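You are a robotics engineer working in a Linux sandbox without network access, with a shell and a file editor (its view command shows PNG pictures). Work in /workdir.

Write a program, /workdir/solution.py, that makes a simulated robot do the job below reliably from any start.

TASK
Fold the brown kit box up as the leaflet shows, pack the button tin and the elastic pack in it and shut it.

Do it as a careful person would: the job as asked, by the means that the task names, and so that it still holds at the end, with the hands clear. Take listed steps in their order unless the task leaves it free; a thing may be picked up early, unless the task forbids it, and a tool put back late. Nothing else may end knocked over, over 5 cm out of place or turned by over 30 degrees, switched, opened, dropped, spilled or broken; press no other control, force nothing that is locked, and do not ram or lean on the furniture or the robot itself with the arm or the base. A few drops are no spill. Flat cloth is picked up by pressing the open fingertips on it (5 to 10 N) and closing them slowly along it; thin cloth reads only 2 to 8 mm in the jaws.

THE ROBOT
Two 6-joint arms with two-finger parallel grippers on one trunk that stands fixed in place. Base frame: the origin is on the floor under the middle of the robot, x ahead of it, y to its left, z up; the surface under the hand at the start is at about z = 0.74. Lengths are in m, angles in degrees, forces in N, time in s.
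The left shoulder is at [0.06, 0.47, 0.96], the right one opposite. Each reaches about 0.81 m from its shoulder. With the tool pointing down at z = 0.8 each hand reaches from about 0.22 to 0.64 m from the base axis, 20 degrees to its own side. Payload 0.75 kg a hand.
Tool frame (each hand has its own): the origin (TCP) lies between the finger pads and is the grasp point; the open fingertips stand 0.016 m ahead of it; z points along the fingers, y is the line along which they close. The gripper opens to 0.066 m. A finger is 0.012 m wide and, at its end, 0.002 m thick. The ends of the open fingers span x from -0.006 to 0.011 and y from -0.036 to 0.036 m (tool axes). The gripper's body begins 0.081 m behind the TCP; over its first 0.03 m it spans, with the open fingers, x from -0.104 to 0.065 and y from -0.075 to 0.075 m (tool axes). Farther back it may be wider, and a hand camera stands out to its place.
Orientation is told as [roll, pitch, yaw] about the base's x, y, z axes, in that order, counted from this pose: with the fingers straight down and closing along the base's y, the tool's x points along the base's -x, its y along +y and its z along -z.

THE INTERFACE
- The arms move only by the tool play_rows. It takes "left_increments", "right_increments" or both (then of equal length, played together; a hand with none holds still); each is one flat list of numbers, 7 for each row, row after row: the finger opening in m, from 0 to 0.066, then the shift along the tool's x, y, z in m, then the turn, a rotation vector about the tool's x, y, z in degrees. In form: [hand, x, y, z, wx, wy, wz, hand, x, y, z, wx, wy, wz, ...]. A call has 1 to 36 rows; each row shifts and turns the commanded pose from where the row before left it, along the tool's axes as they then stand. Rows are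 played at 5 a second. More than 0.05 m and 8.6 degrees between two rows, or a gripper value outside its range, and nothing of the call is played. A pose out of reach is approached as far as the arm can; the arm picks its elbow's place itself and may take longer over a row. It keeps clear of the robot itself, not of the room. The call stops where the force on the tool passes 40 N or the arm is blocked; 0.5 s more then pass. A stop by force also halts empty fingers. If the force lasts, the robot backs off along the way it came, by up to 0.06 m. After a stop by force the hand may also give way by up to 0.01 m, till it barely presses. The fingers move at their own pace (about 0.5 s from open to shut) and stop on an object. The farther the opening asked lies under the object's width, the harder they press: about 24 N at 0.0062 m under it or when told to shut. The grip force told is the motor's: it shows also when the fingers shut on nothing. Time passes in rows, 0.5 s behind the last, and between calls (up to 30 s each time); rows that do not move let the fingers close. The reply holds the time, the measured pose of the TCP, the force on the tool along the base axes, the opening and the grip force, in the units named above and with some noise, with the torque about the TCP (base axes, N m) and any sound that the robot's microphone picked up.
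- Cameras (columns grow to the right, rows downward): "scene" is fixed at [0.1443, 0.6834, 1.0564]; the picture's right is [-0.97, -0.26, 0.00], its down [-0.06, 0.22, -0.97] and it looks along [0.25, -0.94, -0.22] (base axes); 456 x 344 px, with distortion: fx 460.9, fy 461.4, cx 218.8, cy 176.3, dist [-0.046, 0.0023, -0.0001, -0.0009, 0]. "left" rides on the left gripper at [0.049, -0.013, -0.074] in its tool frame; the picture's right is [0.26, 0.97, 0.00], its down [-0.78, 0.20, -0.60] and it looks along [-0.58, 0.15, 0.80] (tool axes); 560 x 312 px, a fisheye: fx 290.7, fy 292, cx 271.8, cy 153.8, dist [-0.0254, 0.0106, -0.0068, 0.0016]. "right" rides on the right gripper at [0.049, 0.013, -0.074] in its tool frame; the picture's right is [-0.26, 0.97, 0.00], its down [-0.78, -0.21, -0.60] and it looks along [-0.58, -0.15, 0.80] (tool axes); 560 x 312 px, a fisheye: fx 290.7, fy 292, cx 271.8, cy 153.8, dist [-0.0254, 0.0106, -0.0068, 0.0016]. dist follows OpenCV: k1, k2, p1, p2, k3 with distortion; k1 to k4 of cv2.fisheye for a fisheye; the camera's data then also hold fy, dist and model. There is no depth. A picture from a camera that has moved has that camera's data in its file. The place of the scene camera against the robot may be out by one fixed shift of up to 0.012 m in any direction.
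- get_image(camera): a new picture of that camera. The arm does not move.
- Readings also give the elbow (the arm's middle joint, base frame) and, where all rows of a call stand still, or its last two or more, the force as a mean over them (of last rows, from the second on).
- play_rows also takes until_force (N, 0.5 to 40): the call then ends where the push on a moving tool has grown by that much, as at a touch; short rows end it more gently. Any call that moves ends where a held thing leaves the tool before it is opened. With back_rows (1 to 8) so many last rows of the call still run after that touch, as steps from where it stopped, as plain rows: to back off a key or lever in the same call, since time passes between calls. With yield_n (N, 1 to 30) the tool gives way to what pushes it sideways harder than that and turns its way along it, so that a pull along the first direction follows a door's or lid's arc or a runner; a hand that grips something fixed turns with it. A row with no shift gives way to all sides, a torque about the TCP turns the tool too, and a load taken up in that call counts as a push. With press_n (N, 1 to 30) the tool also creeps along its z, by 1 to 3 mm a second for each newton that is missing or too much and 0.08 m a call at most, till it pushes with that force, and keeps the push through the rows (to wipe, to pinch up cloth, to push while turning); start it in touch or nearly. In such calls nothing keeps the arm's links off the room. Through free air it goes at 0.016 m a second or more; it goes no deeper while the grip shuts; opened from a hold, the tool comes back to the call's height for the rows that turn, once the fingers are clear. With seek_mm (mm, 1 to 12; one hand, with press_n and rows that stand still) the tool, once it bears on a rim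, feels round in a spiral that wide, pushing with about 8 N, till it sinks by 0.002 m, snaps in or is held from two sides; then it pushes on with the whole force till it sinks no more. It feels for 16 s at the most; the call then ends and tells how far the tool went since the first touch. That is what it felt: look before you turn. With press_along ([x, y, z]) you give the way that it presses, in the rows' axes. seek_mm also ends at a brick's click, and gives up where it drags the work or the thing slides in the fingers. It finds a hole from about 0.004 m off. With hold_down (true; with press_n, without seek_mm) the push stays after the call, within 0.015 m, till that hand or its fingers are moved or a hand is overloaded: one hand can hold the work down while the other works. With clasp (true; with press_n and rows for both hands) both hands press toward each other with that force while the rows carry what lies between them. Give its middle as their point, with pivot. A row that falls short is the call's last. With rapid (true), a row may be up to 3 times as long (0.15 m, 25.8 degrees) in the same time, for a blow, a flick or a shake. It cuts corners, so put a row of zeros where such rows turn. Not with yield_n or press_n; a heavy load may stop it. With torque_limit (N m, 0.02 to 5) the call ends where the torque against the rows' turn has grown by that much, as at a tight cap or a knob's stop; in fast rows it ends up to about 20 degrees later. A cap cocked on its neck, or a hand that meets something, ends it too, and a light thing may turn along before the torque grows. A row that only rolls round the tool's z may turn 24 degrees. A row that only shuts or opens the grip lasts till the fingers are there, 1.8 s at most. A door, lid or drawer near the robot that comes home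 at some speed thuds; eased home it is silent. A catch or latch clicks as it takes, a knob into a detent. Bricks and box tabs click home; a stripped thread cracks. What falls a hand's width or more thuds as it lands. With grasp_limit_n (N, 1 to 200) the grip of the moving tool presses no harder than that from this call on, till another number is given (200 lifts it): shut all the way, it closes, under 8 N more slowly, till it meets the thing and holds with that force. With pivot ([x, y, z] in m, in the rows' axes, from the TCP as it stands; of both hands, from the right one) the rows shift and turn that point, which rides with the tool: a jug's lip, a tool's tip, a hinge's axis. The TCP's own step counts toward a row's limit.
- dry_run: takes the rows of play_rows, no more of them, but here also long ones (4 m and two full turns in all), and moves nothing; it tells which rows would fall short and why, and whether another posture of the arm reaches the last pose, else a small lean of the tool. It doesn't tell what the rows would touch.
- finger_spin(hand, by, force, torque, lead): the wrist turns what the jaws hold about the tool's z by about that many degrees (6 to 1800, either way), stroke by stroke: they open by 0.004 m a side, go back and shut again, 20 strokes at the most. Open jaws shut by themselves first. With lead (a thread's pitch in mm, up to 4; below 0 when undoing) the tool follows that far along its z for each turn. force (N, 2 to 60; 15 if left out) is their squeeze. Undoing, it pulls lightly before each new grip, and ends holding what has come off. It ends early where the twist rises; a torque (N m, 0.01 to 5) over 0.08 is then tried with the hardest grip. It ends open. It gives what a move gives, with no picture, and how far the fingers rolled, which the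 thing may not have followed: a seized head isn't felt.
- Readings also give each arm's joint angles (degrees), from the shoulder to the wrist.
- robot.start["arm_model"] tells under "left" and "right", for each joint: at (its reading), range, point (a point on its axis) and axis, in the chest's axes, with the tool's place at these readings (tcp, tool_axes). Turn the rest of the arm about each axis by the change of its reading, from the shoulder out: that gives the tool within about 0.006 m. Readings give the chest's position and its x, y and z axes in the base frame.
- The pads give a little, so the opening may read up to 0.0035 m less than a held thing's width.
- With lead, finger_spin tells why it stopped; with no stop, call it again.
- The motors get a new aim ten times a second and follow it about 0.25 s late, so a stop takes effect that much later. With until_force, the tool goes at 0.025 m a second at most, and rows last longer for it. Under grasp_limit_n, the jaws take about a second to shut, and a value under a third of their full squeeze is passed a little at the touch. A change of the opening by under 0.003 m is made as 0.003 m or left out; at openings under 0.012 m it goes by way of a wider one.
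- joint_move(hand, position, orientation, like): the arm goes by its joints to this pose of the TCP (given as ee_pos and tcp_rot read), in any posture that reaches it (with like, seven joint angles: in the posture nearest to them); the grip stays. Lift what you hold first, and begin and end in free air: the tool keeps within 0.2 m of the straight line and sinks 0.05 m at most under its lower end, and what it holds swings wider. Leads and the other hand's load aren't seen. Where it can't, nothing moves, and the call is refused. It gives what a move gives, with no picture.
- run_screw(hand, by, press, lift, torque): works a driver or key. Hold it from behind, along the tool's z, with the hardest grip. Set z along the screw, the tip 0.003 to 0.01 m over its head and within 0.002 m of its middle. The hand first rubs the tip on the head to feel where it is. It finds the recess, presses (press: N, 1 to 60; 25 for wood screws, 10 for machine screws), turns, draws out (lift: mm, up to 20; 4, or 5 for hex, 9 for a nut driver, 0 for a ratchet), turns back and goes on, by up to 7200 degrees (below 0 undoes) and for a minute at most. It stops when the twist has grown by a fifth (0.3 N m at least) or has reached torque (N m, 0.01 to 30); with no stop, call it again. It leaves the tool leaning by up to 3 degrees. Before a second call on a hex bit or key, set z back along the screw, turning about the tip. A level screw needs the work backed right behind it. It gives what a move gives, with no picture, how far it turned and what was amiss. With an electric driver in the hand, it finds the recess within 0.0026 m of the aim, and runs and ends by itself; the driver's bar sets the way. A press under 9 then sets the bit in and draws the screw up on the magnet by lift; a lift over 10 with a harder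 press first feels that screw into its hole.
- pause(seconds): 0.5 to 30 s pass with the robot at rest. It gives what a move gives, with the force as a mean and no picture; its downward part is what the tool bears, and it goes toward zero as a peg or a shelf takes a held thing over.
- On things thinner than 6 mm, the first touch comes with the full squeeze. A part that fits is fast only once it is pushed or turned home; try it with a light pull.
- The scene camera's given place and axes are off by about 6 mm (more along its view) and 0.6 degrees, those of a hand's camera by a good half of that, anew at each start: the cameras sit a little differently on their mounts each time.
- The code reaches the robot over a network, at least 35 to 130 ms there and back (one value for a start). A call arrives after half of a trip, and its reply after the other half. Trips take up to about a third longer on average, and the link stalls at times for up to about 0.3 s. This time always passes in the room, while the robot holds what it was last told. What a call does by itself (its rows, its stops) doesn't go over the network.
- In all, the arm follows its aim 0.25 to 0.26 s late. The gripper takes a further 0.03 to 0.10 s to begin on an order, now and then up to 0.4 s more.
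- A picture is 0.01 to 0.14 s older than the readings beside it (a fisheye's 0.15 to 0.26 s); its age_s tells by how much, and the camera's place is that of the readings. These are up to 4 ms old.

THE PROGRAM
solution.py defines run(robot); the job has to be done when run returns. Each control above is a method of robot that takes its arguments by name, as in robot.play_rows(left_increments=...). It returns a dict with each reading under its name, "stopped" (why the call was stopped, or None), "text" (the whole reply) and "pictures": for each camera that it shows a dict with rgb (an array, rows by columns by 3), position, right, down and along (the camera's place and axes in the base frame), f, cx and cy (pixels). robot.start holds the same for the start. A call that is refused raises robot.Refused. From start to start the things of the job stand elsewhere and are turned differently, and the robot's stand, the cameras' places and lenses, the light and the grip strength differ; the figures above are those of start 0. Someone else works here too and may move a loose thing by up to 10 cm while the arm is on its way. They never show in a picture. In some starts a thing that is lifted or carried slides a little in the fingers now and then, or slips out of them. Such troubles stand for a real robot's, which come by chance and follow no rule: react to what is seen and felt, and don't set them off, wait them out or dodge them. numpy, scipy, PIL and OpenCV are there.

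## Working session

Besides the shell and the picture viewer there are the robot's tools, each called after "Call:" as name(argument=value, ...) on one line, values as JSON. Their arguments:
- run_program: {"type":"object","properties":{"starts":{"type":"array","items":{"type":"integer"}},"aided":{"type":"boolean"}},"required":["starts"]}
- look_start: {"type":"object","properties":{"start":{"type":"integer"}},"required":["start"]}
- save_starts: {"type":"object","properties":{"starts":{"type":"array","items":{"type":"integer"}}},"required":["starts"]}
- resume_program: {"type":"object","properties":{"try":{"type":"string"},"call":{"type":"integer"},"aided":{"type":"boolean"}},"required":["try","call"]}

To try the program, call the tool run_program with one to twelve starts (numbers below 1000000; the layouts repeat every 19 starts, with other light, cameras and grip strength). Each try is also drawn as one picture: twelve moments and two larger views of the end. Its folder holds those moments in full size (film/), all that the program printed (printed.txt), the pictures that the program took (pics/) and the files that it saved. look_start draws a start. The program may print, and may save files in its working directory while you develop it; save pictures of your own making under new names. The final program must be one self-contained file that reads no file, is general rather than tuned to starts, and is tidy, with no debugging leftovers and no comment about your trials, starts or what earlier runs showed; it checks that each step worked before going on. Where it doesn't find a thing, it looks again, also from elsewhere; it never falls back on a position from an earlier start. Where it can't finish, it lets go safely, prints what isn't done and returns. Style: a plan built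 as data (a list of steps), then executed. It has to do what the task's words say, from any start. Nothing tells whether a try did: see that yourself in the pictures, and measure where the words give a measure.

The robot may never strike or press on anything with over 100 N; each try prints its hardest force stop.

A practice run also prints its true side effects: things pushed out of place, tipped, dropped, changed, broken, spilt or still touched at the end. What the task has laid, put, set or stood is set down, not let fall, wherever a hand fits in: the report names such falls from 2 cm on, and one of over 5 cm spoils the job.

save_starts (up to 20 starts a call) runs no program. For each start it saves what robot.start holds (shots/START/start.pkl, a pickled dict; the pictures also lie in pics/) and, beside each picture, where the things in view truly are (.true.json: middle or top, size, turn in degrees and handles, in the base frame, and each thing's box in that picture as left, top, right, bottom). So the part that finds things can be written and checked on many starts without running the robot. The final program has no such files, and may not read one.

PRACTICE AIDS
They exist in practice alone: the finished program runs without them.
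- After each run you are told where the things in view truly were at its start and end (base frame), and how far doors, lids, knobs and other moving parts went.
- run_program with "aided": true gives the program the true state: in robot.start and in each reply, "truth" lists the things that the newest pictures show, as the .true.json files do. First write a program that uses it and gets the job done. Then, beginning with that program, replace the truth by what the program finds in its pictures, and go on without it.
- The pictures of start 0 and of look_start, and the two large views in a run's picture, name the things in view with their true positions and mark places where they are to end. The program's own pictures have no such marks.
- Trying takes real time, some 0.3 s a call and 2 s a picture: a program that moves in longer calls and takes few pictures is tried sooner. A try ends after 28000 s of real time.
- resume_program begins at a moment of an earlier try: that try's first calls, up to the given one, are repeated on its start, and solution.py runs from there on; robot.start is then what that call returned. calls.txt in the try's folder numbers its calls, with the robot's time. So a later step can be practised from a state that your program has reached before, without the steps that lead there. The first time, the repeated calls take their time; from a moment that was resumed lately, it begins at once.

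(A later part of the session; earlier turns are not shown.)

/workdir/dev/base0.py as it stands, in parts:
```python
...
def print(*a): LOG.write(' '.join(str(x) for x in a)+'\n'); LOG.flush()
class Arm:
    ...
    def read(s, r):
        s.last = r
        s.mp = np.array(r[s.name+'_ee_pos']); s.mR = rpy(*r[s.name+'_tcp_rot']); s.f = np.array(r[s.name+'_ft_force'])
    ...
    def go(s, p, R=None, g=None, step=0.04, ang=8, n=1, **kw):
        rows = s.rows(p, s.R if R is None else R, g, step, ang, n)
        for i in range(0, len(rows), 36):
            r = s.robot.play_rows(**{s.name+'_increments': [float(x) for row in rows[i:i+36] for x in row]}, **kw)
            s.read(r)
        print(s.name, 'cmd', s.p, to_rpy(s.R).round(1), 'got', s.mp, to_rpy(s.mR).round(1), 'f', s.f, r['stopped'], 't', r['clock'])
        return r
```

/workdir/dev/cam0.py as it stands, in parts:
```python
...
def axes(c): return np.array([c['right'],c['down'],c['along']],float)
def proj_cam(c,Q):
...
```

```bash
cd /workdir
cat > dev/vis.py <<'EOF'
import numpy as np, cv2
from scipy.spatial.transform import Rotation as Rot
from cam0 import *
TABLE=0.74; HALF=1.5
def rotm(v): return cv2.Rodrigues(np.asarray(v,float))[0]
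def mirror(poly): return [(-u,v) for u,v in poly][::-1]
def sym(half): return half+mirror(half)
SIDE=[(96.5,-83.2),(145.5,-83.2),(145.5,83.2),(96.5,83.2)]
FEAR=[(98.5,83.2),(144,83.2),(144,128),(138,141.5),(98.5,141.5)]
BEAR=[(98.5,-83.2),(98.5,-138.5),(138,-138.5),(144,-125),(144,-83.2)]
WING=[(92,-140),(92,-295),(130,-276),(130,-186),(122,-166),(108,-149)]
# name: parent, point on hinge, axis, outline
PANELS={'base':(None,None,None,sym([(96.5,-86.6),(96.5,86.6)])),
 'front':('base',(0,86.6),(1,0),sym([(95,86.6),(95,135.7)])),
 'top':('front',(0,135.7),(1,0),sym([(93,135.7),(93,142.5)])),
 'inner':('top',(0,142.5),(1,0),sym([(92,142.5),(92,187.5),(72,187.5),(70,190.7),(40,190.7),(38,187.5)])),
 'back':('base',(0,-86.6),(-1,0),sym([(95,-135.4),(95,-86.6)])),
 'lid':('back',(0,-135.4),(-1,0),sym([(92,-298.1),(92,-135.4)])),
 'flap':('lid',(0,-298.1),(-1,0),sym([(76,-338),(88,-298.1)]))}
for s,t in ((1,'L'),(-1,'R')):
    m=(lambda p:p) if s>0 else mirror
    PANELS['side'+t]=('base',(96.5*s,0),(0,-s),m(SIDE))
    PANELS['fear'+t]=('side'+t,(0,83.2),(1,0),m(FEAR))
    PANELS['bear'+t]=('side'+t,(0,-83.2),(-1,0),m(BEAR))
    PANELS['wing'+t]=('lid',(92*s,0),(0,-s),m(WING))
OUT=sym([(76,-338),(88,-298.1),(92,-298.1),(92,-295),(130,-276),(130,-186),(122,-166),(108,-149),(94,-140),(98.5,-138.5),(138,-138.5),(144,-125),(144,-83.2),(145.5,-83),(145.5,83),(144,83.2),(144,128),(138,141.5),(98.5,141.5),(92,142.5),(92,187.5),(72,187.5),(70,190.7),(40,190.7),(38,187.5)])
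def samples(poly,step=5,minlen=9):
    P=[];N=[]
    for a,b in zip(poly,poly[1:]+poly[:1]):
        a=np.array(a,float);b=np.array(b,float);L=np.linalg.norm(b-a)
        if L<minlen: continue
        n=max(1,int(L/step)); t=(np.arange(n)+.5)/n
        P+=list(a+t[:,None]*(b-a)); N+=[np.array([b[1]-a[1],a[0]-b[0]])/L]*n
    return np.array(P),np.array(N)
def grab(im,uv):
    uv=uv.astype(np.float32); return cv2.remap(im,uv[...,0],uv[...,1],cv2.INTER_LINEAR,borderMode=cv2.BORDER_REPLICATE)
def fit_flat(c,Rcb,tcb,radii=(25,14,8,5,3,3),prior=(0.02,0.05),dbg=None,poly=None):
    """Rcb,tcb: box->camera. refine 6 dof"""
    rgb=cv2.GaussianBlur(c['rgb'].astype(np.float32),(0,0),0.7); H,W=rgb.shape[:2]
    P,N=samples(poly or OUT); P=np.c_[P,np.zeros(len(P))]/1000; N=np.c_[N,np.zeros(len(N))]; T=np.cross([0,0,1],N)
    x=np.zeros(6)
    def pose(x): d=rotm(x[3:]); return d@Rcb, d@tcb+x[:3]
    def pr(x,X): R,t=pose(x); return proj_cam(c,X@R.T+t)
    g=np.mgrid[-90:90:10,-290:180:10].reshape(2,-1).T/1000; uv=pr(x,np.c_[g,np.zeros(len(g))])
    ok=(uv[:,0]>0)&(uv[:,0]<W)&(uv[:,1]>0)&(uv[:,1]<H)
    col=grab(rgb,uv[ok][None])[0]; col=col[(col[:,0]>60)&(col[:,0]>1.2*col[:,2])]
    al=np.median(col[:,2]/col[:,0]); lev=np.median(col[:,0])
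    G=rgb[...,2]-al*rgb[...,0]; dark=cv2.dilate((rgb.max(2)<0.42*lev).astype(np.uint8),np.ones((1,1)))
    dark=cv2.dilate(cv2.morphologyEx(dark,cv2.MORPH_OPEN,np.ones((4,4))),np.ones((5,5))).astype(np.float32)
    for r in radii:
        R,t=pose(x); eye=-R.T@t
        X=P.copy(); X[:,2]=np.where(((eye-P)*N).sum(1)>0,0,0.003)
        uv=pr(x,X); tt=pr(x,X+0.001*T)-uv; tt/=np.linalg.norm(tt,axis=1,keepdims=True); n=np.c_[tt[:,1],-tt[:,0]]
        n*=np.sign(((pr(x,X+0.001*N)-uv)*n).sum(1))[:,None]
        o=np.arange(-r-1,r+1.01,0.5); S=uv[:,None]+o[None,:,None]*n[:,None]
        prof=(grab(G,S)+grab(G,S+tt[:,None])+grab(G,S-tt[:,None]))/3; bad=(grab(dark,S)>0)|(S[...,0]<2)|(S[...,0]>W-3)|(S[...,1]<2)|(S[...,1]>H-3)
        d=(prof[:,2:]-prof[:,:-2]); d[bad[:,1:-1]]=0; oo=o[1:-1]
        k=np.argmax(d*np.exp(-0.5*(oo/r)**2),1).clip(1,len(oo)-2); i=np.arange(len(k))
        a,b,e=d[i,k-1],d[i,k],d[i,k+1]; off=oo[k]+0.25*np.clip((a-e)/np.minimum(a-2*b+e,-1e-6),-1,1)
        ok=(b>0.025*lev)&(a>0)&(e>0)&~bad[:,len(o)//2]
        tgt=uv+off[:,None]*n
        for it in range(3):
            u0=pr(x,X); res=((u0-tgt)*n).sum(1)[ok]
            J=np.stack([((pr(x+1e-5*e_,X)-u0)*n).sum(1)[ok]/1e-5 for e_ in np.eye(6)],1)
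            w=1/(1+(res/max(0.5,r/5))**2); W0=np.repeat(1/np.array(prior)**2,3)*max(1,r*r/9)
            x=x-np.linalg.solve(J.T@(J*w[:,None])+np.diag(W0),J.T@(w*res)+W0*x)
    if dbg is not None: dbg.update(uv=pr(x,X),ok=ok,res=res,X=X,dark=dark,al=al,lev=lev,N=N,scale=((pr(x,X+0.001*N)-pr(x,X))*n).sum(1),cov=np.linalg.inv(J.T@(J*w[:,None])+np.diag(W0)))
    return pose(x)+(int((np.abs(res)<1).sum()),np.median(np.abs(res)))
def box_pose(things):
    d={x['name']:x for x in things}; b=d['brown kit box']
    return rotm([0,0,np.radians(b['yaw']+180)]), np.array(b['centre'][:2]+[TABLE])
EOF
cat > dev/t_templ.py <<'EOF'
import sys,pickle,json
sys.path.insert(0,'dev')
from vis import *
items=[]
for s in range(19):
    st=pickle.load(open(f'shots/{s}/start.pkl','rb')); B=box_pose(json.load(open(f'shots/{s}/pics/000_scene.true.json'))['things'])
    items+=[(s,h,st['pictures'][h],B) for h in ('scene','right')]
    if s==3: items+=[(3,'right',p[1],B) for p in pickle.load(open('runs/003_start3/pics1.pkl','rb'))[:6]]
acc=0;wt=0; RES={}
V,U=np.meshgrid(np.arange(-350,200,.3),np.arange(-155,155,.3)); P=np.stack([U,V,U*0+2],-1)/1000
for s,h,c,(Rb,tb) in items:
    A=axes(c); dbg={}
    R,t,n,m=fit_flat(c,A@Rb,A@(tb-c['position']),dbg=dbg,prior=(0.02,0.05) if h!='scene' else (0.005,0.01))
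    eye=Rb@(-R.T@t)+tb; dR=Rot.from_matrix((R@Rb.T).T@A).as_rotvec(degrees=True)
    if s<3: print(s,h,n,round(m,2),((eye-c['position'])*1000).round(1),dR.round(1))
    if n<80: continue
    for X,r,sc,N in zip(dbg['X'][dbg['ok']],dbg['res'],dbg['scale'][dbg['ok']],dbg['N'][dbg['ok']]):
        if sc>0.6: RES.setdefault((round(abs(X[0])*1000),round(X[1]*1000)),[]).append(-r/sc)
    uv=proj_cam(c,P@R.T+t); im=grab(c['rgb'].astype(np.float32),uv)
    w=(1-grab(dbg['dark'],uv))*(uv[...,0]>2)*(uv[...,0]<c['rgb'].shape[1]-3)*(uv[...,1]>2)*(uv[...,1]<c['rgb'].shape[0]-3)
    w=w*(c['f']/np.linalg.norm(P-(-R.T@t),axis=-1)/1000)**4*(im[...,0]>0.5*dbg['lev'])
    im=im/np.maximum(im[...,:1],1)*200*(im[...,:1]/cv2.GaussianBlur(im[...,0],(0,0),30)[...,None].clip(1))**0.5
    acc=acc+im*w[...,None]; wt=wt+w
acc=acc+acc[::-1]; wt=wt+wt[::-1]
im=(acc/wt[...,None].clip(1e-6)).clip(0,255).astype(np.uint8)[...,::-1].copy()[len(U)//2:]
im=cv2.convertScaleAbs(im,alpha=2.2,beta=-220)
for u,v in OUT: cv2.circle(im,(int((v+350)/.3),int(u/.3)),2,(255,0,0),-1)
for v in range(-350,200,10): cv2.line(im,(int((v+350)/.3),0),(int((v+350)/.3),12 if v%50==0 else 5),(0,0,0))
cv2.imwrite('v/a.png',im)
print(' '.join(f'{k[0]},{k[1]}:{np.median(v):.1f}' for k,v in list(sorted(RES.items(),key=lambda kv:(kv[0][1],kv[0][0]))) if len(v)>2 and not (k[0]>=145 and k[1]%3)))
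EOF
python3 dev/t_templ.py
```

```text
0 scene 224 0.11 [4.6 0.1 1. ] [ 0.4 -0.  -0.2]
0 right 125 0.28 [-1.6  4.9 -5.9] [-1.7 -1.3 -0.6]
1 scene 266 0.25 [-0.1 -1.1 -2.5] [ 0.3 -0.5  0.3]
1 right 123 0.12 [  2.4 -12.   -0.1] [1.7 0.8 0.7]
2 scene 177 0.18 [ 2.2 -9.3 -4.6] [ 0.3 -0.7 -0.7]
2 right 124 0.2 [-8.7 10.2 -4. ] [-2.  -3.8 -3.1]
77,-336:-0.5 78,-331:-0.5 80,-326:-0.5 81,-321:-0.5 83,-316:-0.6 84,-311:-0.7 86,-306:-0.8 87,-301:-0.8 130,-274:1.5 130,-268:1.6 130,-264:1.9 130,-258:1.5 130,-254:1.5 130,-248:1.5 130,-244:1.6 130,-238:1.5 130,-234:1.9 130,-228:1.8 130,-224:1.8 130,-218:1.8 130,-214:1.7 130,-208:1.8 130,-204:1.8 130,-198:1.8 130,-194:2.0 130,-188:2.0 129,-184:1.6 127,-178:1.1 125,-174:0.8 123,-168:-0.0 120,-164:-0.2 117,-160:0.4 113,-155:0.5 110,-151:0.2 106,-148:0.1 101,-144:-0.1 96,-142:-1.0 101,-138:0.2 107,-138:0.7 113,-138:0.7 118,-138:0.8 124,-138:0.9 130,-138:0.7 135,-138:-0.9 140,-135:-3.7 142,-128:-3.2 144,-122:-1.9 144,-117:-0.9 144,-112:-1.0 144,-107:-0.8 144,-101:-0.8 144,-96:-0.7 144,-91:-0.8 144,-86:-0.3 146,-75:-0.3 146,-60:-0.2 146,-45:-0.2 146,-30:-0.2 146,-15:-0.1 146,0:-0.0 146,15:-0.1 146,30:0.0 146,45:0.2 146,60:0.1 146,75:0.1 144,86:-0.1 144,92:-0.3 144,97:-0.1 144,103:-0.1 144,108:-0.2 144,114:-0.1 144,120:-0.2 144,125:-1.6 142,131:-2.8 140,138:-3.3 101,142:-0.2 107,142:0.1 113,142:0.1 118,142:0.0 124,142:-0.0 130,142:0.0 135,142:-1.0 92,145:1.7 92,150:1.5 92,155:1.2 92,160:0.9 92,165:0.6 92,170:0.3 92,175:0.1 92,180:-0.3 92,185:-0.4 0,188:0.1 5,188:0.1 10,188:0.0 15,188:0.2 20,188:0.2 25,188:0.1 30,188:0.2 35,188:0.4 74,188:0.2 80,188:0.2 84,188:0.1 90,188:0.1 42,191:-0.1 48,191:-0.0 52,191:-0.1 58,191:-0.0 62,191:-0.0 68,191:-0.5
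```

View /workdir/v/a.png

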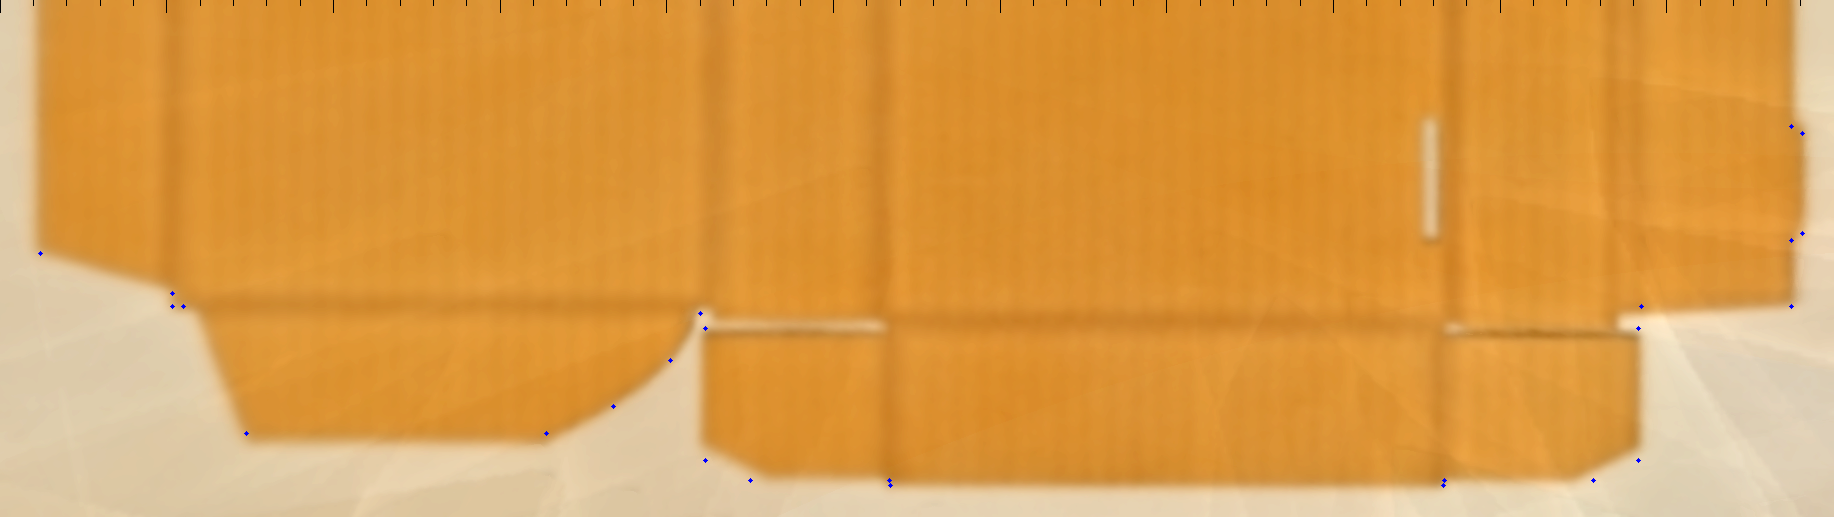

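```bash
cd /workdir; python3 - <<'EOF'
s=open('dev/vis.py').read()
import re
a=s.index('SIDE='); b=s.index('# name: parent')
s=s[:a]+'''SIDE=[(96.5,-83.2),(145.5,-83.2),(145.5,83.2),(96.5,83.2)]
FEAR=[(100,83.2),(143.6,83.2),(143.6,122),(133.5,141.6),(100,141.6)]
BEAR=[(100,-83.2),(100,-139.2),(133,-139.2),(143.4,-120),(143.4,-83.2)]
WING=[(92,-141),(92,-290.7),(131.7,-277),(131.7,-186),(122,-166),(108.3,-149)]
'''+s[b:]
a=s.index('OUT=sym'); b=s.index('def samples')
s=s[:a]+'''OUT=sym([(75.5,-338.4),(87,-299),(92,-298.1),(93,-290.5),(131.7,-277),(131.7,-186),(122,-166),(108.3,-149),(94,-141.5),(100,-139.2),(133,-139.2),(143.4,-120),(143.4,-83.2),(145.5,-83),(145.5,83),(143.6,83.2),(143.6,122),(133.5,141.6),(100,141.6),(94,142.5),(91.3,187.7),(72,187.7),(68,190.7),(39,190.7),(35,187.7)])
'''+s[b:]
s+='''
FING=[[(-2.6,0,16),(7.1,0,16)],[(-23.5,6.5,-42),(-2.6,0,16)],[(7.1,1.5,16),(14,13,-14)]]
def fit_fingers(c,o,A,g,FING=FING,dbg=None):
    """o,A nominal camera place and axes in tool frame -> refined"""
    X=[];T=[];ID=[]
    for s in (-1,1):
        for j,(a,b) in enumerate(FING):
            a=np.array(a)*[1,s,1]/1000+[0,s*g/2,0]; b=np.array(b)*[1,s,1]/1000+[0,s*g/2,0]
            t=np.linspace(.25,.75,8) if j==0 else np.linspace(.06,.94,20)
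            X+=list(a+t[:,None]*(b-a)); T+=[(b-a)/np.linalg.norm(b-a)*s]*len(t); ID+=[(s,j,tt) for tt in t]
    X=np.array(X);T=np.array(T)
    G=cv2.GaussianBlur(c['rgb'][...,0].astype(np.float32),(0,0),0.7); H,W=G.shape
    x=np.zeros(6)
    def pr(x,X): return proj_cam(c,(X-o-x[:3])@(rotm(x[3:])@A).T)
    for r in (22,12,6,3,2):
        uv=pr(x,X); tt=pr(x,X+0.001*T)-uv; tt/=np.linalg.norm(tt,axis=1,keepdims=True); n=np.c_[tt[:,1],-tt[:,0]]
        of=np.arange(-r-1,r+1.01,0.5); S=uv[:,None]+of[None,:,None]*n[:,None]
        prof=(grab(G,S)+grab(G,S+tt[:,None])+grab(G,S-tt[:,None]))/3
        d=prof[:,2:]-prof[:,:-2]; oo=of[1:-1]
        k=np.argmax(d/(prof[:,1:-1]+10)**(r>4)*np.exp(-0.5*(oo/r)**2),1).clip(1,len(oo)-2); i=np.arange(len(k))
        a,b,e=d[i,k-1],d[i,k],d[i,k+1]; off=oo[k]+0.25*np.clip((a-e)/np.minimum(a-2*b+e,-1e-6),-1,1)
        ok=(b>6)&(uv[:,1]<H-4); tgt=uv+off[:,None]*n
        for it in range(3):
            u0=pr(x,X); res=((u0-tgt)*n).sum(1)[ok]
            J=np.stack([((pr(x+1e-5*e_,X)-u0)*n).sum(1)[ok]/1e-5 for e_ in np.eye(6)],1)
            w=1/(1+(res/max(0.5,r/5))**2); W0=np.repeat(1/np.array([0.003,0.003])**2,3)
            x=x-np.linalg.solve(J.T@(J*w[:,None])+np.diag(W0),J.T@(w*res)+W0*x)
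    if dbg is not None: dbg.update(uv=pr(x,X),res=res,ok=ok,ID=np.array(ID),x=x)
    return o+x[:3],rotm(x[3:])@A,int((np.abs(res)<0.7).sum())
'''
open('dev/vis.py','w').write(s)
EOF
cat > dev/t_fing.py <<'EOF'
import sys,pickle,json
sys.path.insert(0,'dev')
from vis import *
from scipy.optimize import least_squares
np.set_printoptions(precision=2,suppress=True,linewidth=170)
R0=np.diag([-1.,1,-1])
def tool_cam(p,a,h):
    R=Rot.from_euler('xyz',a[h+'_tcp_rot'],degrees=True).as_matrix()@R0
    return R.T@(p['position']-a[h+'_ee_pos']), axes(p)@R
items=[]
for s in range(19):
    st=pickle.load(open(f'shots/{s}/start.pkl','rb'))
    for h in ('left','right'): items.append((s,h,st['pictures'][h],*tool_cam(st['pictures'][h],st,h),0.066))
for c,p,a in pickle.load(open('runs/004_start3/pics1.pkl','rb'))[:3]: items.append((3,'right',p,*tool_cam(p,a,'right'),a['right_opening']))
X=[];R={};O=[]
for s,h,c,o,A,g in items:
    d={}; o2,A2,n=fit_fingers(c,o,A,g,dbg=d); X.append(np.r_[d['x'][:3]*1000,np.degrees(d['x'][3:])]); O.append(o*1000)
    if s<5: print(s,h,n,X[-1],o2*1000)
    for i,r in zip(d['ID'][d['ok']],d['res']): R.setdefault((h,i[0],i[1],int(i[2]*4)),[]).append(r)
X=np.array(X); print(X[0:38:2].mean(0),X[1:38:2].mean(0),X[:38].std(0),np.std(np.abs(O),0))
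print(' '.join(f'{k[1]:.0f},{k[2]:.0f},{k[3]}:{np.median(v):.2f}' for k,v in sorted(R.items()) if k[0]=='right'))
EOF
python3 dev/t_fing.py
```

```text
0 left 79 [-1.23  0.03  5.6   0.11 -0.01  0.11] [ 46.75 -13.05 -68.07]
0 right 82 [ 0.49  0.49  1.9   0.11  0.   -0.23] [ 48.02  13.11 -72.74]
1 left 80 [-0.03 -0.22 -2.91  0.17  0.03  0.02] [ 48.66 -11.96 -76.61]
1 right 79 [-4.77 -3.71  0.    0.18  0.02 -0.04] [ 44.74  10.32 -74.86]
2 left 81 [ 0.47 -1.58 -5.38  0.1  -0.02  0.27] [ 48.38 -14.35 -79.07]
2 right 72 [ 7.34  0.55 -3.67  0.09  0.03 -0.12] [ 55.01  13.95 -78.6 ]
3 left 73 [-4.89  0.65  8.62  0.11 -0.03  0.15] [ 43.62 -12.85 -65.06]
3 right 76 [-0.35  0.93 -3.58  0.17  0.   -0.07] [ 47.14  13.3  -78.16]
4 left 78 [-2.52  1.07 -0.02  0.17  0.01  0.08] [ 46.43 -11.68 -73.99]
4 right 74 [-0.14 -0.19 -3.6   0.19 -0.03  0.05] [ 49.51  12.88 -78.23]
3 right 78 [-0.57  1.26 -3.18  0.18 -0.   -0.04] [ 47.17  13.41 -78.17]
3 right 71 [-0.63  1.49 -4.31  0.14  0.01 -0.09] [ 47.35  13.48 -79.14]
3 right 64 [-0.51  1.34 -5.06  0.06 -0.03 -0.17] [ 47.61  13.33 -79.81]
[ 0.44  0.73 -1.24  0.13  0.    0.1 ] [ 0.03  0.2  -0.36  0.14  0.01 -0.12] [2.91 1.94 3.21 0.04 0.02 0.16] [0.71 0.84 0.47]
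-1,0,1:0.45 -1,0,2:0.53 -1,0,3:0.46 -1,1,0:-0.78 -1,1,1:-0.54 -1,1,2:-0.17 -1,1,3:0.11 -1,2,0:-0.36 -1,2,1:-0.16 -1,2,2:0.08 -1,2,3:0.30 1,0,1:0.55 1,0,2:0.68 1,0,3:0.70 1,1,0:-1.59 1,1,1:-0.98 1,1,2:-0.42 1,1,3:0.02 1,2,0:-0.44 1,2,1:-0.28 1,2,2:-0.13 1,2,3:0.05
```

```bash
cd /workdir; cat > dev/kin.py <<'EOF'
import numpy as np, cv2
from scipy.spatial.transform import Rotation as Rot
R0 = np.diag([-1., 1., -1.])
def Rz(a): c,s=np.cos(a),np.sin(a); return np.array([[c,-s,0],[s,c,0],[0,0,1.]])
def Ry(a): c,s=np.cos(a),np.sin(a); return np.array([[c,0,s],[0,1.,0],[-s,0,c]])
def rpy(r, p, y): return Rot.from_euler('xyz', [r, p, y], degrees=True).as_matrix() @ R0
UP,FORE,HAND,BEND=0.3059,0.3000,0.1997,np.radians(11.22)
SH={'left':np.array([0.06,0.47,0.96]),'right':np.array([0.06,-0.47,0.96])}
LIM=np.radians([[-175,175],[-104,70],[2,178],[-175,175],[-105,126],[-175,175]])
def qread(h,a):
    a=np.radians(a); s=-1 if h=='left' else 1
    return np.array([s*a[0],a[1],a[3],s*a[4],a[5],s*a[6]])
def fk(h,q,full=False):
    A=Rz(q[0]); e=SH[h]+UP*(A@Ry(q[1]+BEND))[:,2]; F=A@Ry(q[1]+q[2]); w=e+FORE*F[:,2]
    G=F@Rz(q[3]); R=G@Ry(q[4])@Rz(q[5]); p=w+HAND*R[:,2]
    if full:
        ax=np.array([[0,0,1.],A[:,1],A[:,1],F[:,2],G[:,1],R[:,2]]); pt=np.array([SH[h],SH[h],e,w,w,w])
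        return p,R,ax,pt
    return p,R
def ik(h,p,R,near):
    d=p-HAND*R[:,2]-SH[h]; D=np.linalg.norm(d); az=np.arctan2(d[1],d[0])
    el=np.arccos(np.clip((D*D-UP**2-FORE**2)/(2*UP*FORE),-1,1))
    up=np.arctan2(np.hypot(d[0],d[1]),d[2])-np.arctan2(FORE*np.sin(el),UP+FORE*np.cos(el))
    M=(Rz(az)@Ry(up+el)).T@R
    b=np.arccos(np.clip(M[2,2],-1,1)); a=np.arctan2(M[1,2],M[0,2]); c=np.arctan2(M[2,1],-M[2,0])
    wrap=lambda x,n:(x-n+np.pi)%(2*np.pi)-np.pi+n
    sols=[np.array([az,up-BEND,el+BEND,wrap(a+k,near[3]),s*b,wrap(c+k,near[5])]) for k,s in((0,1),(np.pi,-1))]
    return min(sols,key=lambda q:np.abs(q-near).sum())
EOF
cat > dev/mk.sh <<'EOF'
#!/bin/bash
# concatenates files into solution.py, dropping local imports
cd /workdir; cat "$@" | grep -v -E '^from (cam0|vis|kin|lib|base0)[a-z0-9_]* import' > solution.py
EOF
chmod +x dev/mk.sh
cat > dev/e_cal.py <<'EOF'
def run(robot):
    A={'left':Arm(robot,'left'),'right':Arm(robot,'right')}
    Rb,tb=box_pose(robot.start['truth']); data=[]
    rng=np.random.default_rng(int(tb[0]*1e4))
    park={'left':[0.3,0.33,1.0],'right':[0.3,-0.45,1.0]}
    for h,o in (('right','left'),('left','right')):
        A[o].go(park[o],rpy(0,0,0)); a=A[h]; n=0; q=qread(h,robot.start[h+'_joint angles'])
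        while n<26:
            p=tb+Rb@[rng.uniform(-.12,.08),rng.uniform(-.2,.2),rng.uniform(0.06,0.2)]
            tilt=rng.uniform(-40,40,2)
            R=Rot.from_rotvec([*tilt,0],degrees=True).as_matrix()@rpy(0,0,rng.uniform(-100,100))
            if np.hypot(*tilt)>42 or p[0]<0.28 or p[0]>0.47 or (p-0.2*R[:,2])[0]>0.5 or (p-0.2*R[:,2])[0]<0.2: continue
            look=p+R@[0.049,0,-0.074]; d=R@[-0.45,0,0.9]; hit=Rb.T@(look+d*(0.74-look[2])/d[2]-tb)
            if d[2]>-0.4 or abs(hit[0])>0.16 or hit[1]>0.2 or hit[1]<-0.3: continue
            q2=ik(h,p,R,q)
            if q2[2]<0.5 or q2[4]<0.4 or q2[4]>2.1 or abs(q2[3])>1.5 or abs(q2[5])>2.8 or np.linalg.norm(Rot.from_matrix(a.R.T@R).as_rotvec())>1.7: continue
            q=q2; n+=1; p0,Rp=a.p,a.R
            r1=a.go(p,R,g=[0.066,0.066,0.045,0.025][n%4],n=4); r=robot.pause(seconds=0.6)
            c=robot.get_image(camera=h)['pictures'][h]
            data.append(dict(h=h,p0=p0,R0=Rp,p=p,R=R,r1={k:v for k,v in r1.items() if k.startswith(h)},r={k:v for k,v in r.items() if k.startswith(h)},c=c,stopped=r1['stopped']))
    pickle.dump((data,(Rb,tb),robot.start),open('cal.pkl','wb'))
EOF
dev/mk.sh dev/base0.py dev/cam0.py dev/vis.py dev/kin.py dev/e_cal.py
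```

```text
(no output)
```

Call:
run_program(starts=[1,12,25], aided=true)

```text
start 1: the program ran to its end; ended at 179 s after 158 calls; force stops 0; side effects: none; picture: runs/005_start1/film.png
truly, at the start (base frame, m): brown kit box middle [0.375, -0.101, 0.741], turned 174.0 degrees; button tin middle [0.325, 0.238, 0.755], turned -22.0 degrees; brown kit box inside top [0.375, -0.102, 0.743], turned 174.0 degrees; elastic pack middle [0.362, 0.314, 0.755], turned -31.0 degrees; brown kit box front wall middle [0.387, 0.01, 0.741], turned to -0.0 degrees (shut 90.0, open 0.0); brown kit box right side middle [0.255, -0.088, 0.741], turned to 0.0 degrees (shut 90.0, open 0.0); brown kit box wall top middle [0.39, 0.038, 0.741], turned to -0.0 degrees (shut 90.0, open 0.0); brown kit box right front ear middle [0.267, 0.024, 0.741], turned to -0.0 degrees (shut 90.0, open 0.0); brown kit box inner wall middle [0.393, 0.065, 0.741], turned to -0.0 degrees (shut 90.0, open 0.0); brown kit box back wall middle [0.363, -0.211, 0.741], turned to -0.0 degrees (shut 90.0, open 0.0); brown kit box left side middle [0.496, -0.113, 0.741], turned to 0.0 degrees (shut 90.0, open 0.0); brown kit box right back ear middle [0.243, -0.198, 0.741], turned to 0.0 degrees (shut 90.0, open 0.0); brown kit box left front ear middle [0.508, -0.002, 0.741], turned to -0.0 degrees (shut 90.0, open 0.0); notions tray middle [0.344, 0.276, 0.746], turned -26.0 degrees; brown kit box left back ear middle [0.484, -0.224, 0.741], turned to 0.0 degrees (shut 90.0, open 0.0); brown kit box lid middle [0.352, -0.317, 0.741], turned to 0.0 degrees (shut 90.0, open 0.0)
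truly, at the end (base frame, m): brown kit box middle [0.375, -0.101, 0.741], turned 174.0 degrees; button tin middle [0.325, 0.238, 0.755], turned -22.0 degrees; brown kit box inside top [0.375, -0.102, 0.743], turned 174.0 degrees; elastic pack middle [0.362, 0.314, 0.755], turned -31.0 degrees; brown kit box front wall middle [0.387, 0.01, 0.741], turned to -0.0 degrees (shut 90.0, open 0.0); brown kit box right side middle [0.255, -0.088, 0.741], turned to 0.0 degrees (shut 90.0, open 0.0); brown kit box wall top middle [0.39, 0.038, 0.741], turned to -0.0 degrees (shut 90.0, open 0.0); brown kit box right front ear middle [0.267, 0.024, 0.741], turned to -0.0 degrees (shut 90.0, open 0.0); brown kit box inner wall middle [0.393, 0.065, 0.741], turned to -0.0 degrees (shut 90.0, open 0.0); brown kit box back wall middle [0.363, -0.211, 0.741], turned to -0.0 degrees (shut 90.0, open 0.0); brown kit box left side middle [0.496, -0.113, 0.741], turned to 0.0 degrees (shut 90.0, open 0.0); brown kit box left front ear middle [0.508, -0.002, 0.741], turned to -0.0 degrees (shut 90.0, open 0.0); brown kit box right back ear middle [0.243, -0.198, 0.741], turned to 0.0 degrees (shut 90.0, open 0.0); brown kit box left back ear middle [0.484, -0.224, 0.741], turned to 0.0 degrees (shut 90.0, open 0.0); brown kit box lid flap middle [0.341, -0.417, 0.741], turned to 0.0 degrees (shut 90.0, open 0.0); brown kit box lid middle [0.352, -0.317, 0.741], turned to 0.0 degrees (shut 90.0, open 0.0)
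truly, parts that move: brown kit box front wall turns from 90 (shut) to 0 (open) degrees: -0 at the start, -0 to -0 on the way, -0 at the end; brown kit box right side turns from 90 (shut) to 0 (open) degrees: 0 at the start, 0 to 0 on the way, 0 at the end; brown kit box wall top turns from 90 (shut) to 0 (open) degrees: -0 at the start, -0 to -0 on the way, -0 at the end; brown kit box right front ear turns from 90 (shut) to 0 (open) degrees: -0 at the start, -0 to -0 on the way, -0 at the end; brown kit box inner wall turns from 90 (shut) to 0 (open) degrees: -0 at the start, -0 to -0 on the way, -0 at the end; brown kit box back wall turns from 90 (shut) to 0 (open) degrees: -0 at the start, -0 to -0 on the way, -0 at the end; brown kit box left side turns from 90 (shut) to 0 (open) degrees: 0 at the start, 0 to 0 on the way, 0 at the end; brown kit box right back ear turns from 90 (shut) to 0 (open) degrees: 0 at the start, 0 to 0 on the way, 0 at the end

start 12: the program ran to its end; ended at 186 s after 158 calls; force stops 0; side effects: none; picture: runs/005_start12/film.png
truly, at the start (base frame, m): brown kit box middle [0.412, -0.047, 0.741], turned 164.0 degrees; button tin middle [0.44, 0.3, 0.755], turned 96.0 degrees; brown kit box inside top [0.412, -0.049, 0.743], turned 164.0 degrees; elastic pack middle [0.356, 0.297, 0.755], turned 87.0 degrees; brown kit box back wall middle [0.381, -0.154, 0.741], turned to -0.0 degrees (shut 90.0, open 0.0); brown kit box right back ear middle [0.265, -0.119, 0.741], turned to 0.0 degrees (shut 90.0, open 0.0); brown kit box right side middle [0.296, -0.013, 0.741], turned to 0.0 degrees (shut 90.0, open 0.0); notions tray middle [0.398, 0.299, 0.746], turned 92.0 degrees; brown kit box lid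 middle [0.351, -0.256, 0.741], turned to 0.0 degrees (shut 90.0, open 0.0); brown kit box right lid wing middle [0.243, -0.227, 0.741], turned to 0.0 degrees (shut 90.0, open 0.0); brown kit box front wall middle [0.444, 0.06, 0.741], turned to -0.0 degrees (shut 90.0, open 0.0); brown kit box right front ear middle [0.328, 0.095, 0.741], turned to -0.0 degrees (shut 90.0, open 0.0); brown kit box left back ear middle [0.497, -0.188, 0.741], turned to 0.0 degrees (shut 90.0, open 0.0); brown kit box left side middle [0.529, -0.081, 0.741], turned to 0.0 degrees (shut 90.0, open 0.0); brown kit box wall top middle [0.452, 0.086, 0.741], turned to -0.0 degrees (shut 90.0, open 0.0); brown kit box inner wall middle [0.459, 0.113, 0.741], turned to -0.0 degrees (shut 90.0, open 0.0)
truly, at the end (base frame, m): brown kit box middle [0.412, -0.047, 0.741], turned 164.0 degrees; button tin middle [0.44, 0.3, 0.755], turned 96.0 degrees; brown kit box inside top [0.412, -0.049, 0.743], turned 164.0 degrees; elastic pack middle [0.356, 0.297, 0.755], turned 87.0 degrees; brown kit box front wall middle [0.444, 0.06, 0.741], turned to -0.0 degrees (shut 90.0, open 0.0); brown kit box wall top middle [0.452, 0.086, 0.741], turned to -0.0 degrees (shut 90.0, open 0.0); brown kit box inner wall middle [0.459, 0.113, 0.741], turned to -0.0 degrees (shut 90.0, open 0.0); brown kit box left front ear middle [0.56, 0.026, 0.741], turned to -0.0 degrees (shut 90.0, open 0.0); brown kit box left side middle [0.529, -0.081, 0.741], turned to 0.0 degrees (shut 90.0, open 0.0); brown kit box right front ear middle [0.328, 0.095, 0.741], turned to -0.0 degrees (shut 90.0, open 0.0); brown kit box right side middle [0.296, -0.013, 0.741], turned to 0.0 degrees (shut 90.0, open 0.0); brown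 kit box back wall middle [0.381, -0.154, 0.741], turned to -0.0 degrees (shut 90.0, open 0.0); brown kit box left back ear middle [0.497, -0.188, 0.741], turned to 0.0 degrees (shut 90.0, open 0.0); brown kit box right back ear middle [0.265, -0.119, 0.741], turned to 0.0 degrees (shut 90.0, open 0.0); brown kit box lid flap middle [0.322, -0.353, 0.741], turned to 0.0 degrees (shut 90.0, open 0.0); kit box leaflet middle [0.745, 0.026, 0.873], turned -89.0 degrees
truly, parts that move: brown kit box back wall turns from 90 (shut) to 0 (open) degrees: -0 at the start, -0 to -0 on the way, -0 at the end; brown kit box right back ear turns from 90 (shut) to 0 (open) degrees: 0 at the start, 0 to 0 on the way, 0 at the end; brown kit box right side turns from 90 (shut) to 0 (open) degrees: 0 at the start, 0 to 0 on the way, 0 at the end; brown kit box lid turns from 90 (shut) to 0 (open) degrees: 0 at the start, 0 to 0 on the way, 0 at the end; brown kit box right lid wing turns from 90 (shut) to 0 (open) degrees: 0 at the start, 0 to 0 on the way, 0 at the end; brown kit box front wall turns from 90 (shut) to 0 (open) degrees: -0 at the start, -0 to -0 on the way, -0 at the end; brown kit box right front ear turns from 90 (shut) to 0 (open) degrees: -0 at the start, -0 to -0 on the way, -0 at the end; brown kit box left back ear turns from 90 (shut) to 0 (open) degrees: 0 at the start, 0 to 0 on the way, 0 at the end

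start 25: the program ran to its end; ended at 181 s after 158 calls; force stops 0; side effects: none; picture: runs/005_start25/film.png
truly, at the start (base frame, m): brown kit box middle [0.377, -0.12, 0.741], turned 161.0 degrees; button tin middle [0.428, 0.218, 0.755], turned 29.0 degrees; brown kit box inside top [0.377, -0.122, 0.743], turned 161.0 degrees; elastic pack middle [0.393, 0.294, 0.755], turned 20.0 degrees; brown kit box right front ear middle [0.298, 0.025, 0.741], turned to -0.0 degrees (shut 90.0, open 0.0); brown kit box right side middle [0.262, -0.082, 0.741], turned to 0.0 degrees (shut 90.0, open 0.0); brown kit box inner wall middle [0.43, 0.037, 0.741], turned to -0.0 degrees (shut 90.0, open 0.0); notions tray middle [0.411, 0.256, 0.746], turned 25.0 degrees; brown kit box wall top middle [0.421, 0.011, 0.741], turned to -0.0 degrees (shut 90.0, open 0.0); brown kit box front wall middle [0.412, -0.015, 0.741], turned to -0.0 degrees (shut 90.0, open 0.0); brown kit box right back ear middle [0.227, -0.187, 0.741], turned to 0.0 degrees (shut 90.0, open 0.0); brown kit box back wall middle [0.342, -0.226, 0.741], turned to -0.0 degrees (shut 90.0, open 0.0); brown kit box left side middle [0.492, -0.159, 0.741], turned to 0.0 degrees (shut 90.0, open 0.0); brown kit box right lid wing middle [0.202, -0.294, 0.741], turned to 0.0 degrees (shut 90.0, open 0.0); brown kit box left front ear middle [0.528, -0.052, 0.741], turned to -0.0 degrees (shut 90.0, open 0.0); brown kit box lid middle [0.308, -0.326, 0.741], turned to -0.0 degrees (shut 90.0, open 0.0)
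truly, at the end (base frame, m): brown kit box middle [0.377, -0.12, 0.741], turned 161.0 degrees; button tin middle [0.428, 0.218, 0.755], turned 29.0 degrees; brown kit box inside top [0.377, -0.122, 0.743], turned 161.0 degrees; elastic pack middle [0.393, 0.294, 0.755], turned 20.0 degrees; brown kit box right side middle [0.262, -0.082, 0.741], turned to 0.0 degrees (shut 90.0, open 0.0); brown kit box front wall middle [0.412, -0.015, 0.741], turned to -0.0 degrees (shut 90.0, open 0.0); brown kit box right front ear middle [0.298, 0.025, 0.741], turned to -0.0 degrees (shut 90.0, open 0.0); brown kit box back wall middle [0.342, -0.226, 0.741], turned to -0.0 degrees (shut 90.0, open 0.0); brown kit box right back ear middle [0.227, -0.187, 0.741], turned to 0.0 degrees (shut 90.0, open 0.0); brown kit box wall top middle [0.421, 0.011, 0.741], turned to -0.0 degrees (shut 90.0, open 0.0); brown kit box inner wall middle [0.43, 0.037, 0.741], turned to -0.0 degrees (shut 90.0, open 0.0); brown kit box left side middle [0.492, -0.159, 0.741], turned to 0.0 degrees (shut 90.0, open 0.0); brown kit box left front ear middle [0.528, -0.052, 0.741], turned to -0.0 degrees (shut 90.0, open 0.0); brown kit box left back ear middle [0.457, -0.264, 0.741], turned to 0.0 degrees (shut 90.0, open 0.0); brown kit box lid flap middle [0.276, -0.423, 0.741], turned to 0.0 degrees (shut 90.0, open 0.0); brown kit box lid middle [0.308, -0.326, 0.741], turned to -0.0 degrees (shut 90.0, open 0.0)
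truly, parts that move: brown kit box right front ear turns from 90 (shut) to 0 (open) degrees: -0 at the start, -0 to -0 on the way, -0 at the end; brown kit box right side turns from 90 (shut) to 0 (open) degrees: 0 at the start, 0 to 0 on the way, 0 at the end; brown kit box inner wall turns from 90 (shut) to 0 (open) degrees: -0 at the start, -0 to -0 on the way, -0 at the end; brown kit box wall top turns from 90 (shut) to 0 (open) degrees: -0 at the start, -0 to -0 on the way, -0 at the end; brown kit box front wall turns from 90 (shut) to 0 (open) degrees: -0 at the start, -0 to -0 on the way, -0 at the end; brown kit box right back ear turns from 90 (shut) to 0 (open) degrees: 0 at the start, 0 to 0 on the way, 0 at the end; brown kit box back wall turns from 90 (shut) to 0 (open) degrees: -0 at the start, -0 to -0 on the way, -0 at the end; brown kit box left side turns from 90 (shut) to 0 (open) degrees: 0 at the start, 0 to 0 on the way, 0 at the end
```

```bash
cd /workdir
cat > dev/t_cal.py <<'EOF'
import sys,pickle,json,glob
sys.path.insert(0,'dev')
from vis import *
from kin import *
np.set_printoptions(precision=2,suppress=True,linewidth=170)
def tool_cam(p,a,h):
    R=rpy(*a[h+'_tcp_rot']); return R.T@(p['position']-a[h+'_ee_pos']), axes(p)@R
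OUTP=[]
for f in sorted(glob.glob('runs/005*/cal.pkl')):
    data,(Rb,tb),st=pickle.load(open(f,'rb'))
    for h in ('right','left'):
        o,A=tool_cam(st['pictures'][h],st,h); o2,A2,n=fit_fingers(st['pictures'][h],o,A,0.066)
        q=qread(h,st[h+'_joint angles'])
        for d in data:
            if d['h']!=h: continue
            r=d['r']; qm=qread(h,r[h+'_joint angles']); p,R=fk(h,qm); c=d['c']
            qm=ik(h,np.array(r[h+'_ee_pos']),rpy(*r[h+'_tcp_rot']),qm)
            qc=ik(h,d['p'],d['R'],qm)
            Rp=Rot.from_matrix(d['R0'].T@d['R']).as_rotvec()
            qb=ik(h,d['p']+0.08*(d['p0']-d['p']),d['R']@rotm(-0.08*Rp),qm)
            Ac=axes(c); dbg={}
            Rc,tc,n,m=fit_flat(c,Ac@Rb,Ac@(tb-c['position']),radii=(40,25,14,8,5,3,3),dbg=dbg)
            eye=Rb@(-Rc.T@tc)+tb; At=Rc@Rb.T; Rt=At.T@A2; pt=eye-Rt@o2
            Rm=rpy(*r[h+'_tcp_rot'])
            OUTP.append(dict(f=f,h=h,qm=qm,qc=qc,dq=qc-qb,pt=pt,Rt=Rt,n=n,m=m,fk=p-r[h+'_ee_pos'],pm=np.array(r[h+'_ee_pos']),Rm=Rm,F=r[h+'_ft_force'],M=r[h+'_moment'],sd=np.sqrt(np.diag(dbg['cov'])),q1=ik(h,np.array(d['r1'][h+'_ee_pos']),rpy(*d['r1'][h+'_tcp_rot']),qm),oc=tool_cam(c,r,h)[0]))
pickle.dump(OUTP,open('dev/cal_out.pkl','wb'))
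for d in OUTP[:16]:
    print(d['h'][0],d['n'],'%.2f'%d['m'],'dp',(d['pt']-d['pm'])*1000,'dR',Rot.from_matrix(d['Rt']@d['Rm'].T).as_rotvec(degrees=True),'lag',np.degrees(d['qc']-d['qm']),np.sign(d['dq']).astype(int))
print('fk err',np.abs([d['fk'] for d in OUTP]).max(0)*1000, 'creep',np.degrees(np.std([d['q1']-d['qm'] for d in OUTP],0)), np.std([d['oc'] for d in OUTP[:26]],0)*1000)
EOF
python3 dev/t_cal.py
```

```text
r 107 0.24 dp [ 3.35 -4.4   0.48] dR [ 0.94 -0.21 -1.51] lag [-0.71  0.04 -0.09 -1.42  0.04  0.7 ] [-1 -1  1  1 -1 -1]
r 147 0.21 dp [-3.73 -5.74 -6.44] dR [0.89 1.44 0.51] lag [ 0.13  0.7  -0.38  0.05 -0.07 -0.12] [ 1  1 -1 -1  1 -1]
r 46 0.06 dp [ 1.59 -4.99 -4.1 ] dR [ 0.5   0.3  -0.35] lag [ 0.24  0.28  0.29 -0.05  0.04  0.46] [-1  1  1 -1 -1  1]
r 150 0.18 dp [-0.47 -2.   -1.19] dR [1.9  0.78 0.13] lag [-0.18 -0.92 -0.4  -0.11  0.24  0.41] [-1  1 -1  1  1  1]
r 54 0.07 dp [ 4.15 -2.31  2.02] dR [ 1.69  0.21 -1.39] lag [-0.25 -0.79  0.33 -0.05 -0.25 -0.09] [-1 -1  1  1  1 -1]
r 65 0.17 dp [-3.24  1.57 -5.42] dR [ 1.51  0.73 -0.69] lag [ 0.24  0.55 -0.17 -0.39  0.17  0.32] [ 1  1  1 -1  1  1]
r 54 0.14 dp [ 4.82 -2.25  1.68] dR [ 1.19 -0.   -1.63] lag [-0.27  0.57 -0.39 -0.79 -0.24  0.32] [-1  1 -1  1  1 -1]
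r 75 0.12 dp [-4.17 -4.31 -3.87] dR [ 0.7   1.36 -0.86] lag [-0.05  0.14  0.49 -0.63  0.22  0.28] [ 1  1  1 -1  1  1]
r 57 0.08 dp [-1.14 -3.53 -2.6 ] dR [ 0.55  0.53 -0.23] lag [-0.01  0.25  0.52  0.21 -0.68 -0.51] [ 1  1 -1  1  1 -1]
r 78 0.15 dp [-0.96 -3.93 -1.28] dR [ 1.83  1.2  -0.37] lag [-0.33  0.81 -1.04 -0.28  0.62  0.37] [-1  1 -1 -1  1  1]
r 67 0.11 dp [-0.28 -2.09 -1.17] dR [ 1.46 -0.19 -0.71] lag [ 0.03 -0.81  0.34 -0.5  -0.25  0.73] [-1 -1  1  1 -1  1]
r 92 0.12 dp [-2.62  0.37  1.13] dR [ 1.97  0.71 -0.35] lag [ 0.16  0.27  0.24 -0.48 -0.3   0.44] [ 1  1 -1 -1  1  1]
r 56 0.10 dp [-1.16 -2.34 -0.82] dR [ 1.16  0.2  -0.58] lag [-0.03  0.29 -0.15  0.27  0.12 -0.42] [ 1  1 -1  1  1 -1]
r 68 0.11 dp [-0.57 -4.15 -0.66] dR [1.32 1.21 0.06] lag [ 0.08  0.39 -0.4   0.03 -0.03  0.16] [ 1  1 -1 -1  1  1]
r 26 0.09 dp [-5.82 -3.46 -1.59] dR [ 0.8   0.14 -0.22] lag [-0.3  -0.11 -0.28 -0.56  0.05 -0.19] [-1 -1  1 -1 -1 -1]
r 83 0.14 dp [ 0.39  3.33 -2.87] dR [ 0.31  1.94 -0.16] lag [ 0.12  1.05 -0.92  0.35 -0.01  0.49] [ 1  1 -1  1 -1  1]
fk err [0.64 0.7  0.86] creep [0.03 0.15 0.29 0.26 0.22 0.19] [0.68 0.82 0.46]
```

```bash
cd /workdir; python3 - <<'EOF'
import pickle,numpy as np,sys
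sys.path.insert(0,'dev')
from kin import *
np.set_printoptions(precision=2,suppress=True,linewidth=170)
D=pickle.load(open('dev/cal_out.pkl','rb'))
for d in D[:8]:
    p,R,ax,pt=fk(d['h'],d['qm'],True); J=np.r_[np.cross(ax,p-pt).T,ax.T]
    print(d['oc']*1000,'tau',J.T@np.r_[d['F'],d['M']],'lag',np.degrees(d['qc']-d['qm']),'creep',np.degrees(d['qm']-d['q1']))
EOF
cat > dev/e_lag.py <<'EOF'
def run(robot):
    a=Arm(robot,'right'); out=[]
    def rec(tag,r): 
        out.append((tag,a.p.copy(),a.R.copy(),{k:v for k,v in r.items() if k.startswith('right') or k=='clock'}))
        print(tag,r['clock'],((np.array(r['right_ee_pos'])-a.p)*1000).round(1),r['right_tcp_rot'],r['right_ft_force'],r['right_joint angles'])
    for i in range(2): rec('start',robot.pause(seconds=0.5))
    rec('zero',a.go(a.p,n=2))
    for p in ([0.38,-0.1,0.82],[0.38,-0.05,0.82],[0.38,-0.1,0.82],[0.43,-0.1,0.82]):
        rec('move',a.go(p,rpy(0,0,0)))
        for s in (0.5,0.5,1,3): rec('pause',robot.pause(seconds=s))
        rec('zero',a.go(a.p,n=2))
    for d in ([-2,0,0],[0,2,0],[0,0,2],[0,0,-2]):
        for i in range(6): rec('step%s'%d,a.go(a.p+np.array(d)/1000))
    pickle.dump(out,open('lag.pkl','wb'))
EOF
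dev/mk.sh dev/base0.py dev/cam0.py dev/vis.py dev/kin.py dev/e_lag.py
```

```text
[ 50.25  12.63 -74.54] tau [-0.1   0.05 -1.65  0.33 -0.56  0.04] lag [-0.71  0.04 -0.09 -1.42  0.04  0.7 ] creep [-0.06 -0.06  0.28  0.6  -0.14 -0.33]
[ 49.6   13.01 -75.46] tau [-1.1   0.55  2.84  0.32  2.17  0.11] lag [ 0.13  0.7  -0.38  0.05 -0.07 -0.12] creep [ 0.    0.36 -0.62 -0.19  0.48 -0.1 ]
[ 50.08  12.96 -74.86] tau [-0.71 -1.69 -1.01 -0.2  -0.03 -0.02] lag [ 0.24  0.28  0.29 -0.05  0.04  0.46] creep [-0.01  0.06  0.04 -0.38 -0.26  0.28]
[ 49.82  11.84 -74.71] tau [ 0.08  2.32  0.95 -0.12 -0.31 -0.16] lag [-0.18 -0.92 -0.4  -0.11  0.24  0.41] creep [-0.04 -0.07  0.    0.3   0.16  0.17]
[ 50.16  12.44 -73.64] tau [-1.25  0.93 -2.21  0.22 -2.05  0.04] lag [-0.25 -0.79  0.33 -0.05 -0.25 -0.09] creep [-0.01 -0.04  0.08  0.34  0.21 -0.39]
[ 49.78  12.01 -74.54] tau [ 0.3   0.26  2.4   0.04  1.4  -0.12] lag [ 0.24  0.55 -0.17 -0.39  0.17  0.32] creep [ 0.05  0.02 -0.02 -0.17  0.11  0.03]
[ 50.37  13.69 -73.69] tau [ 0.43 -0.5   1.03 -0.19  0.77  0.07] lag [-0.27  0.57 -0.39 -0.79 -0.24  0.32] creep [-0.07  0.21 -0.07  0.78  0.2  -0.89]
[ 49.35  13.3  -75.54] tau [ 0.42 -0.26 -1.72 -0.23 -1.07 -0.07] lag [-0.05  0.14  0.49 -0.63  0.22  0.28] creep [ 0.05  0.04  0.14 -0.22  0.1   0.1 ]
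```

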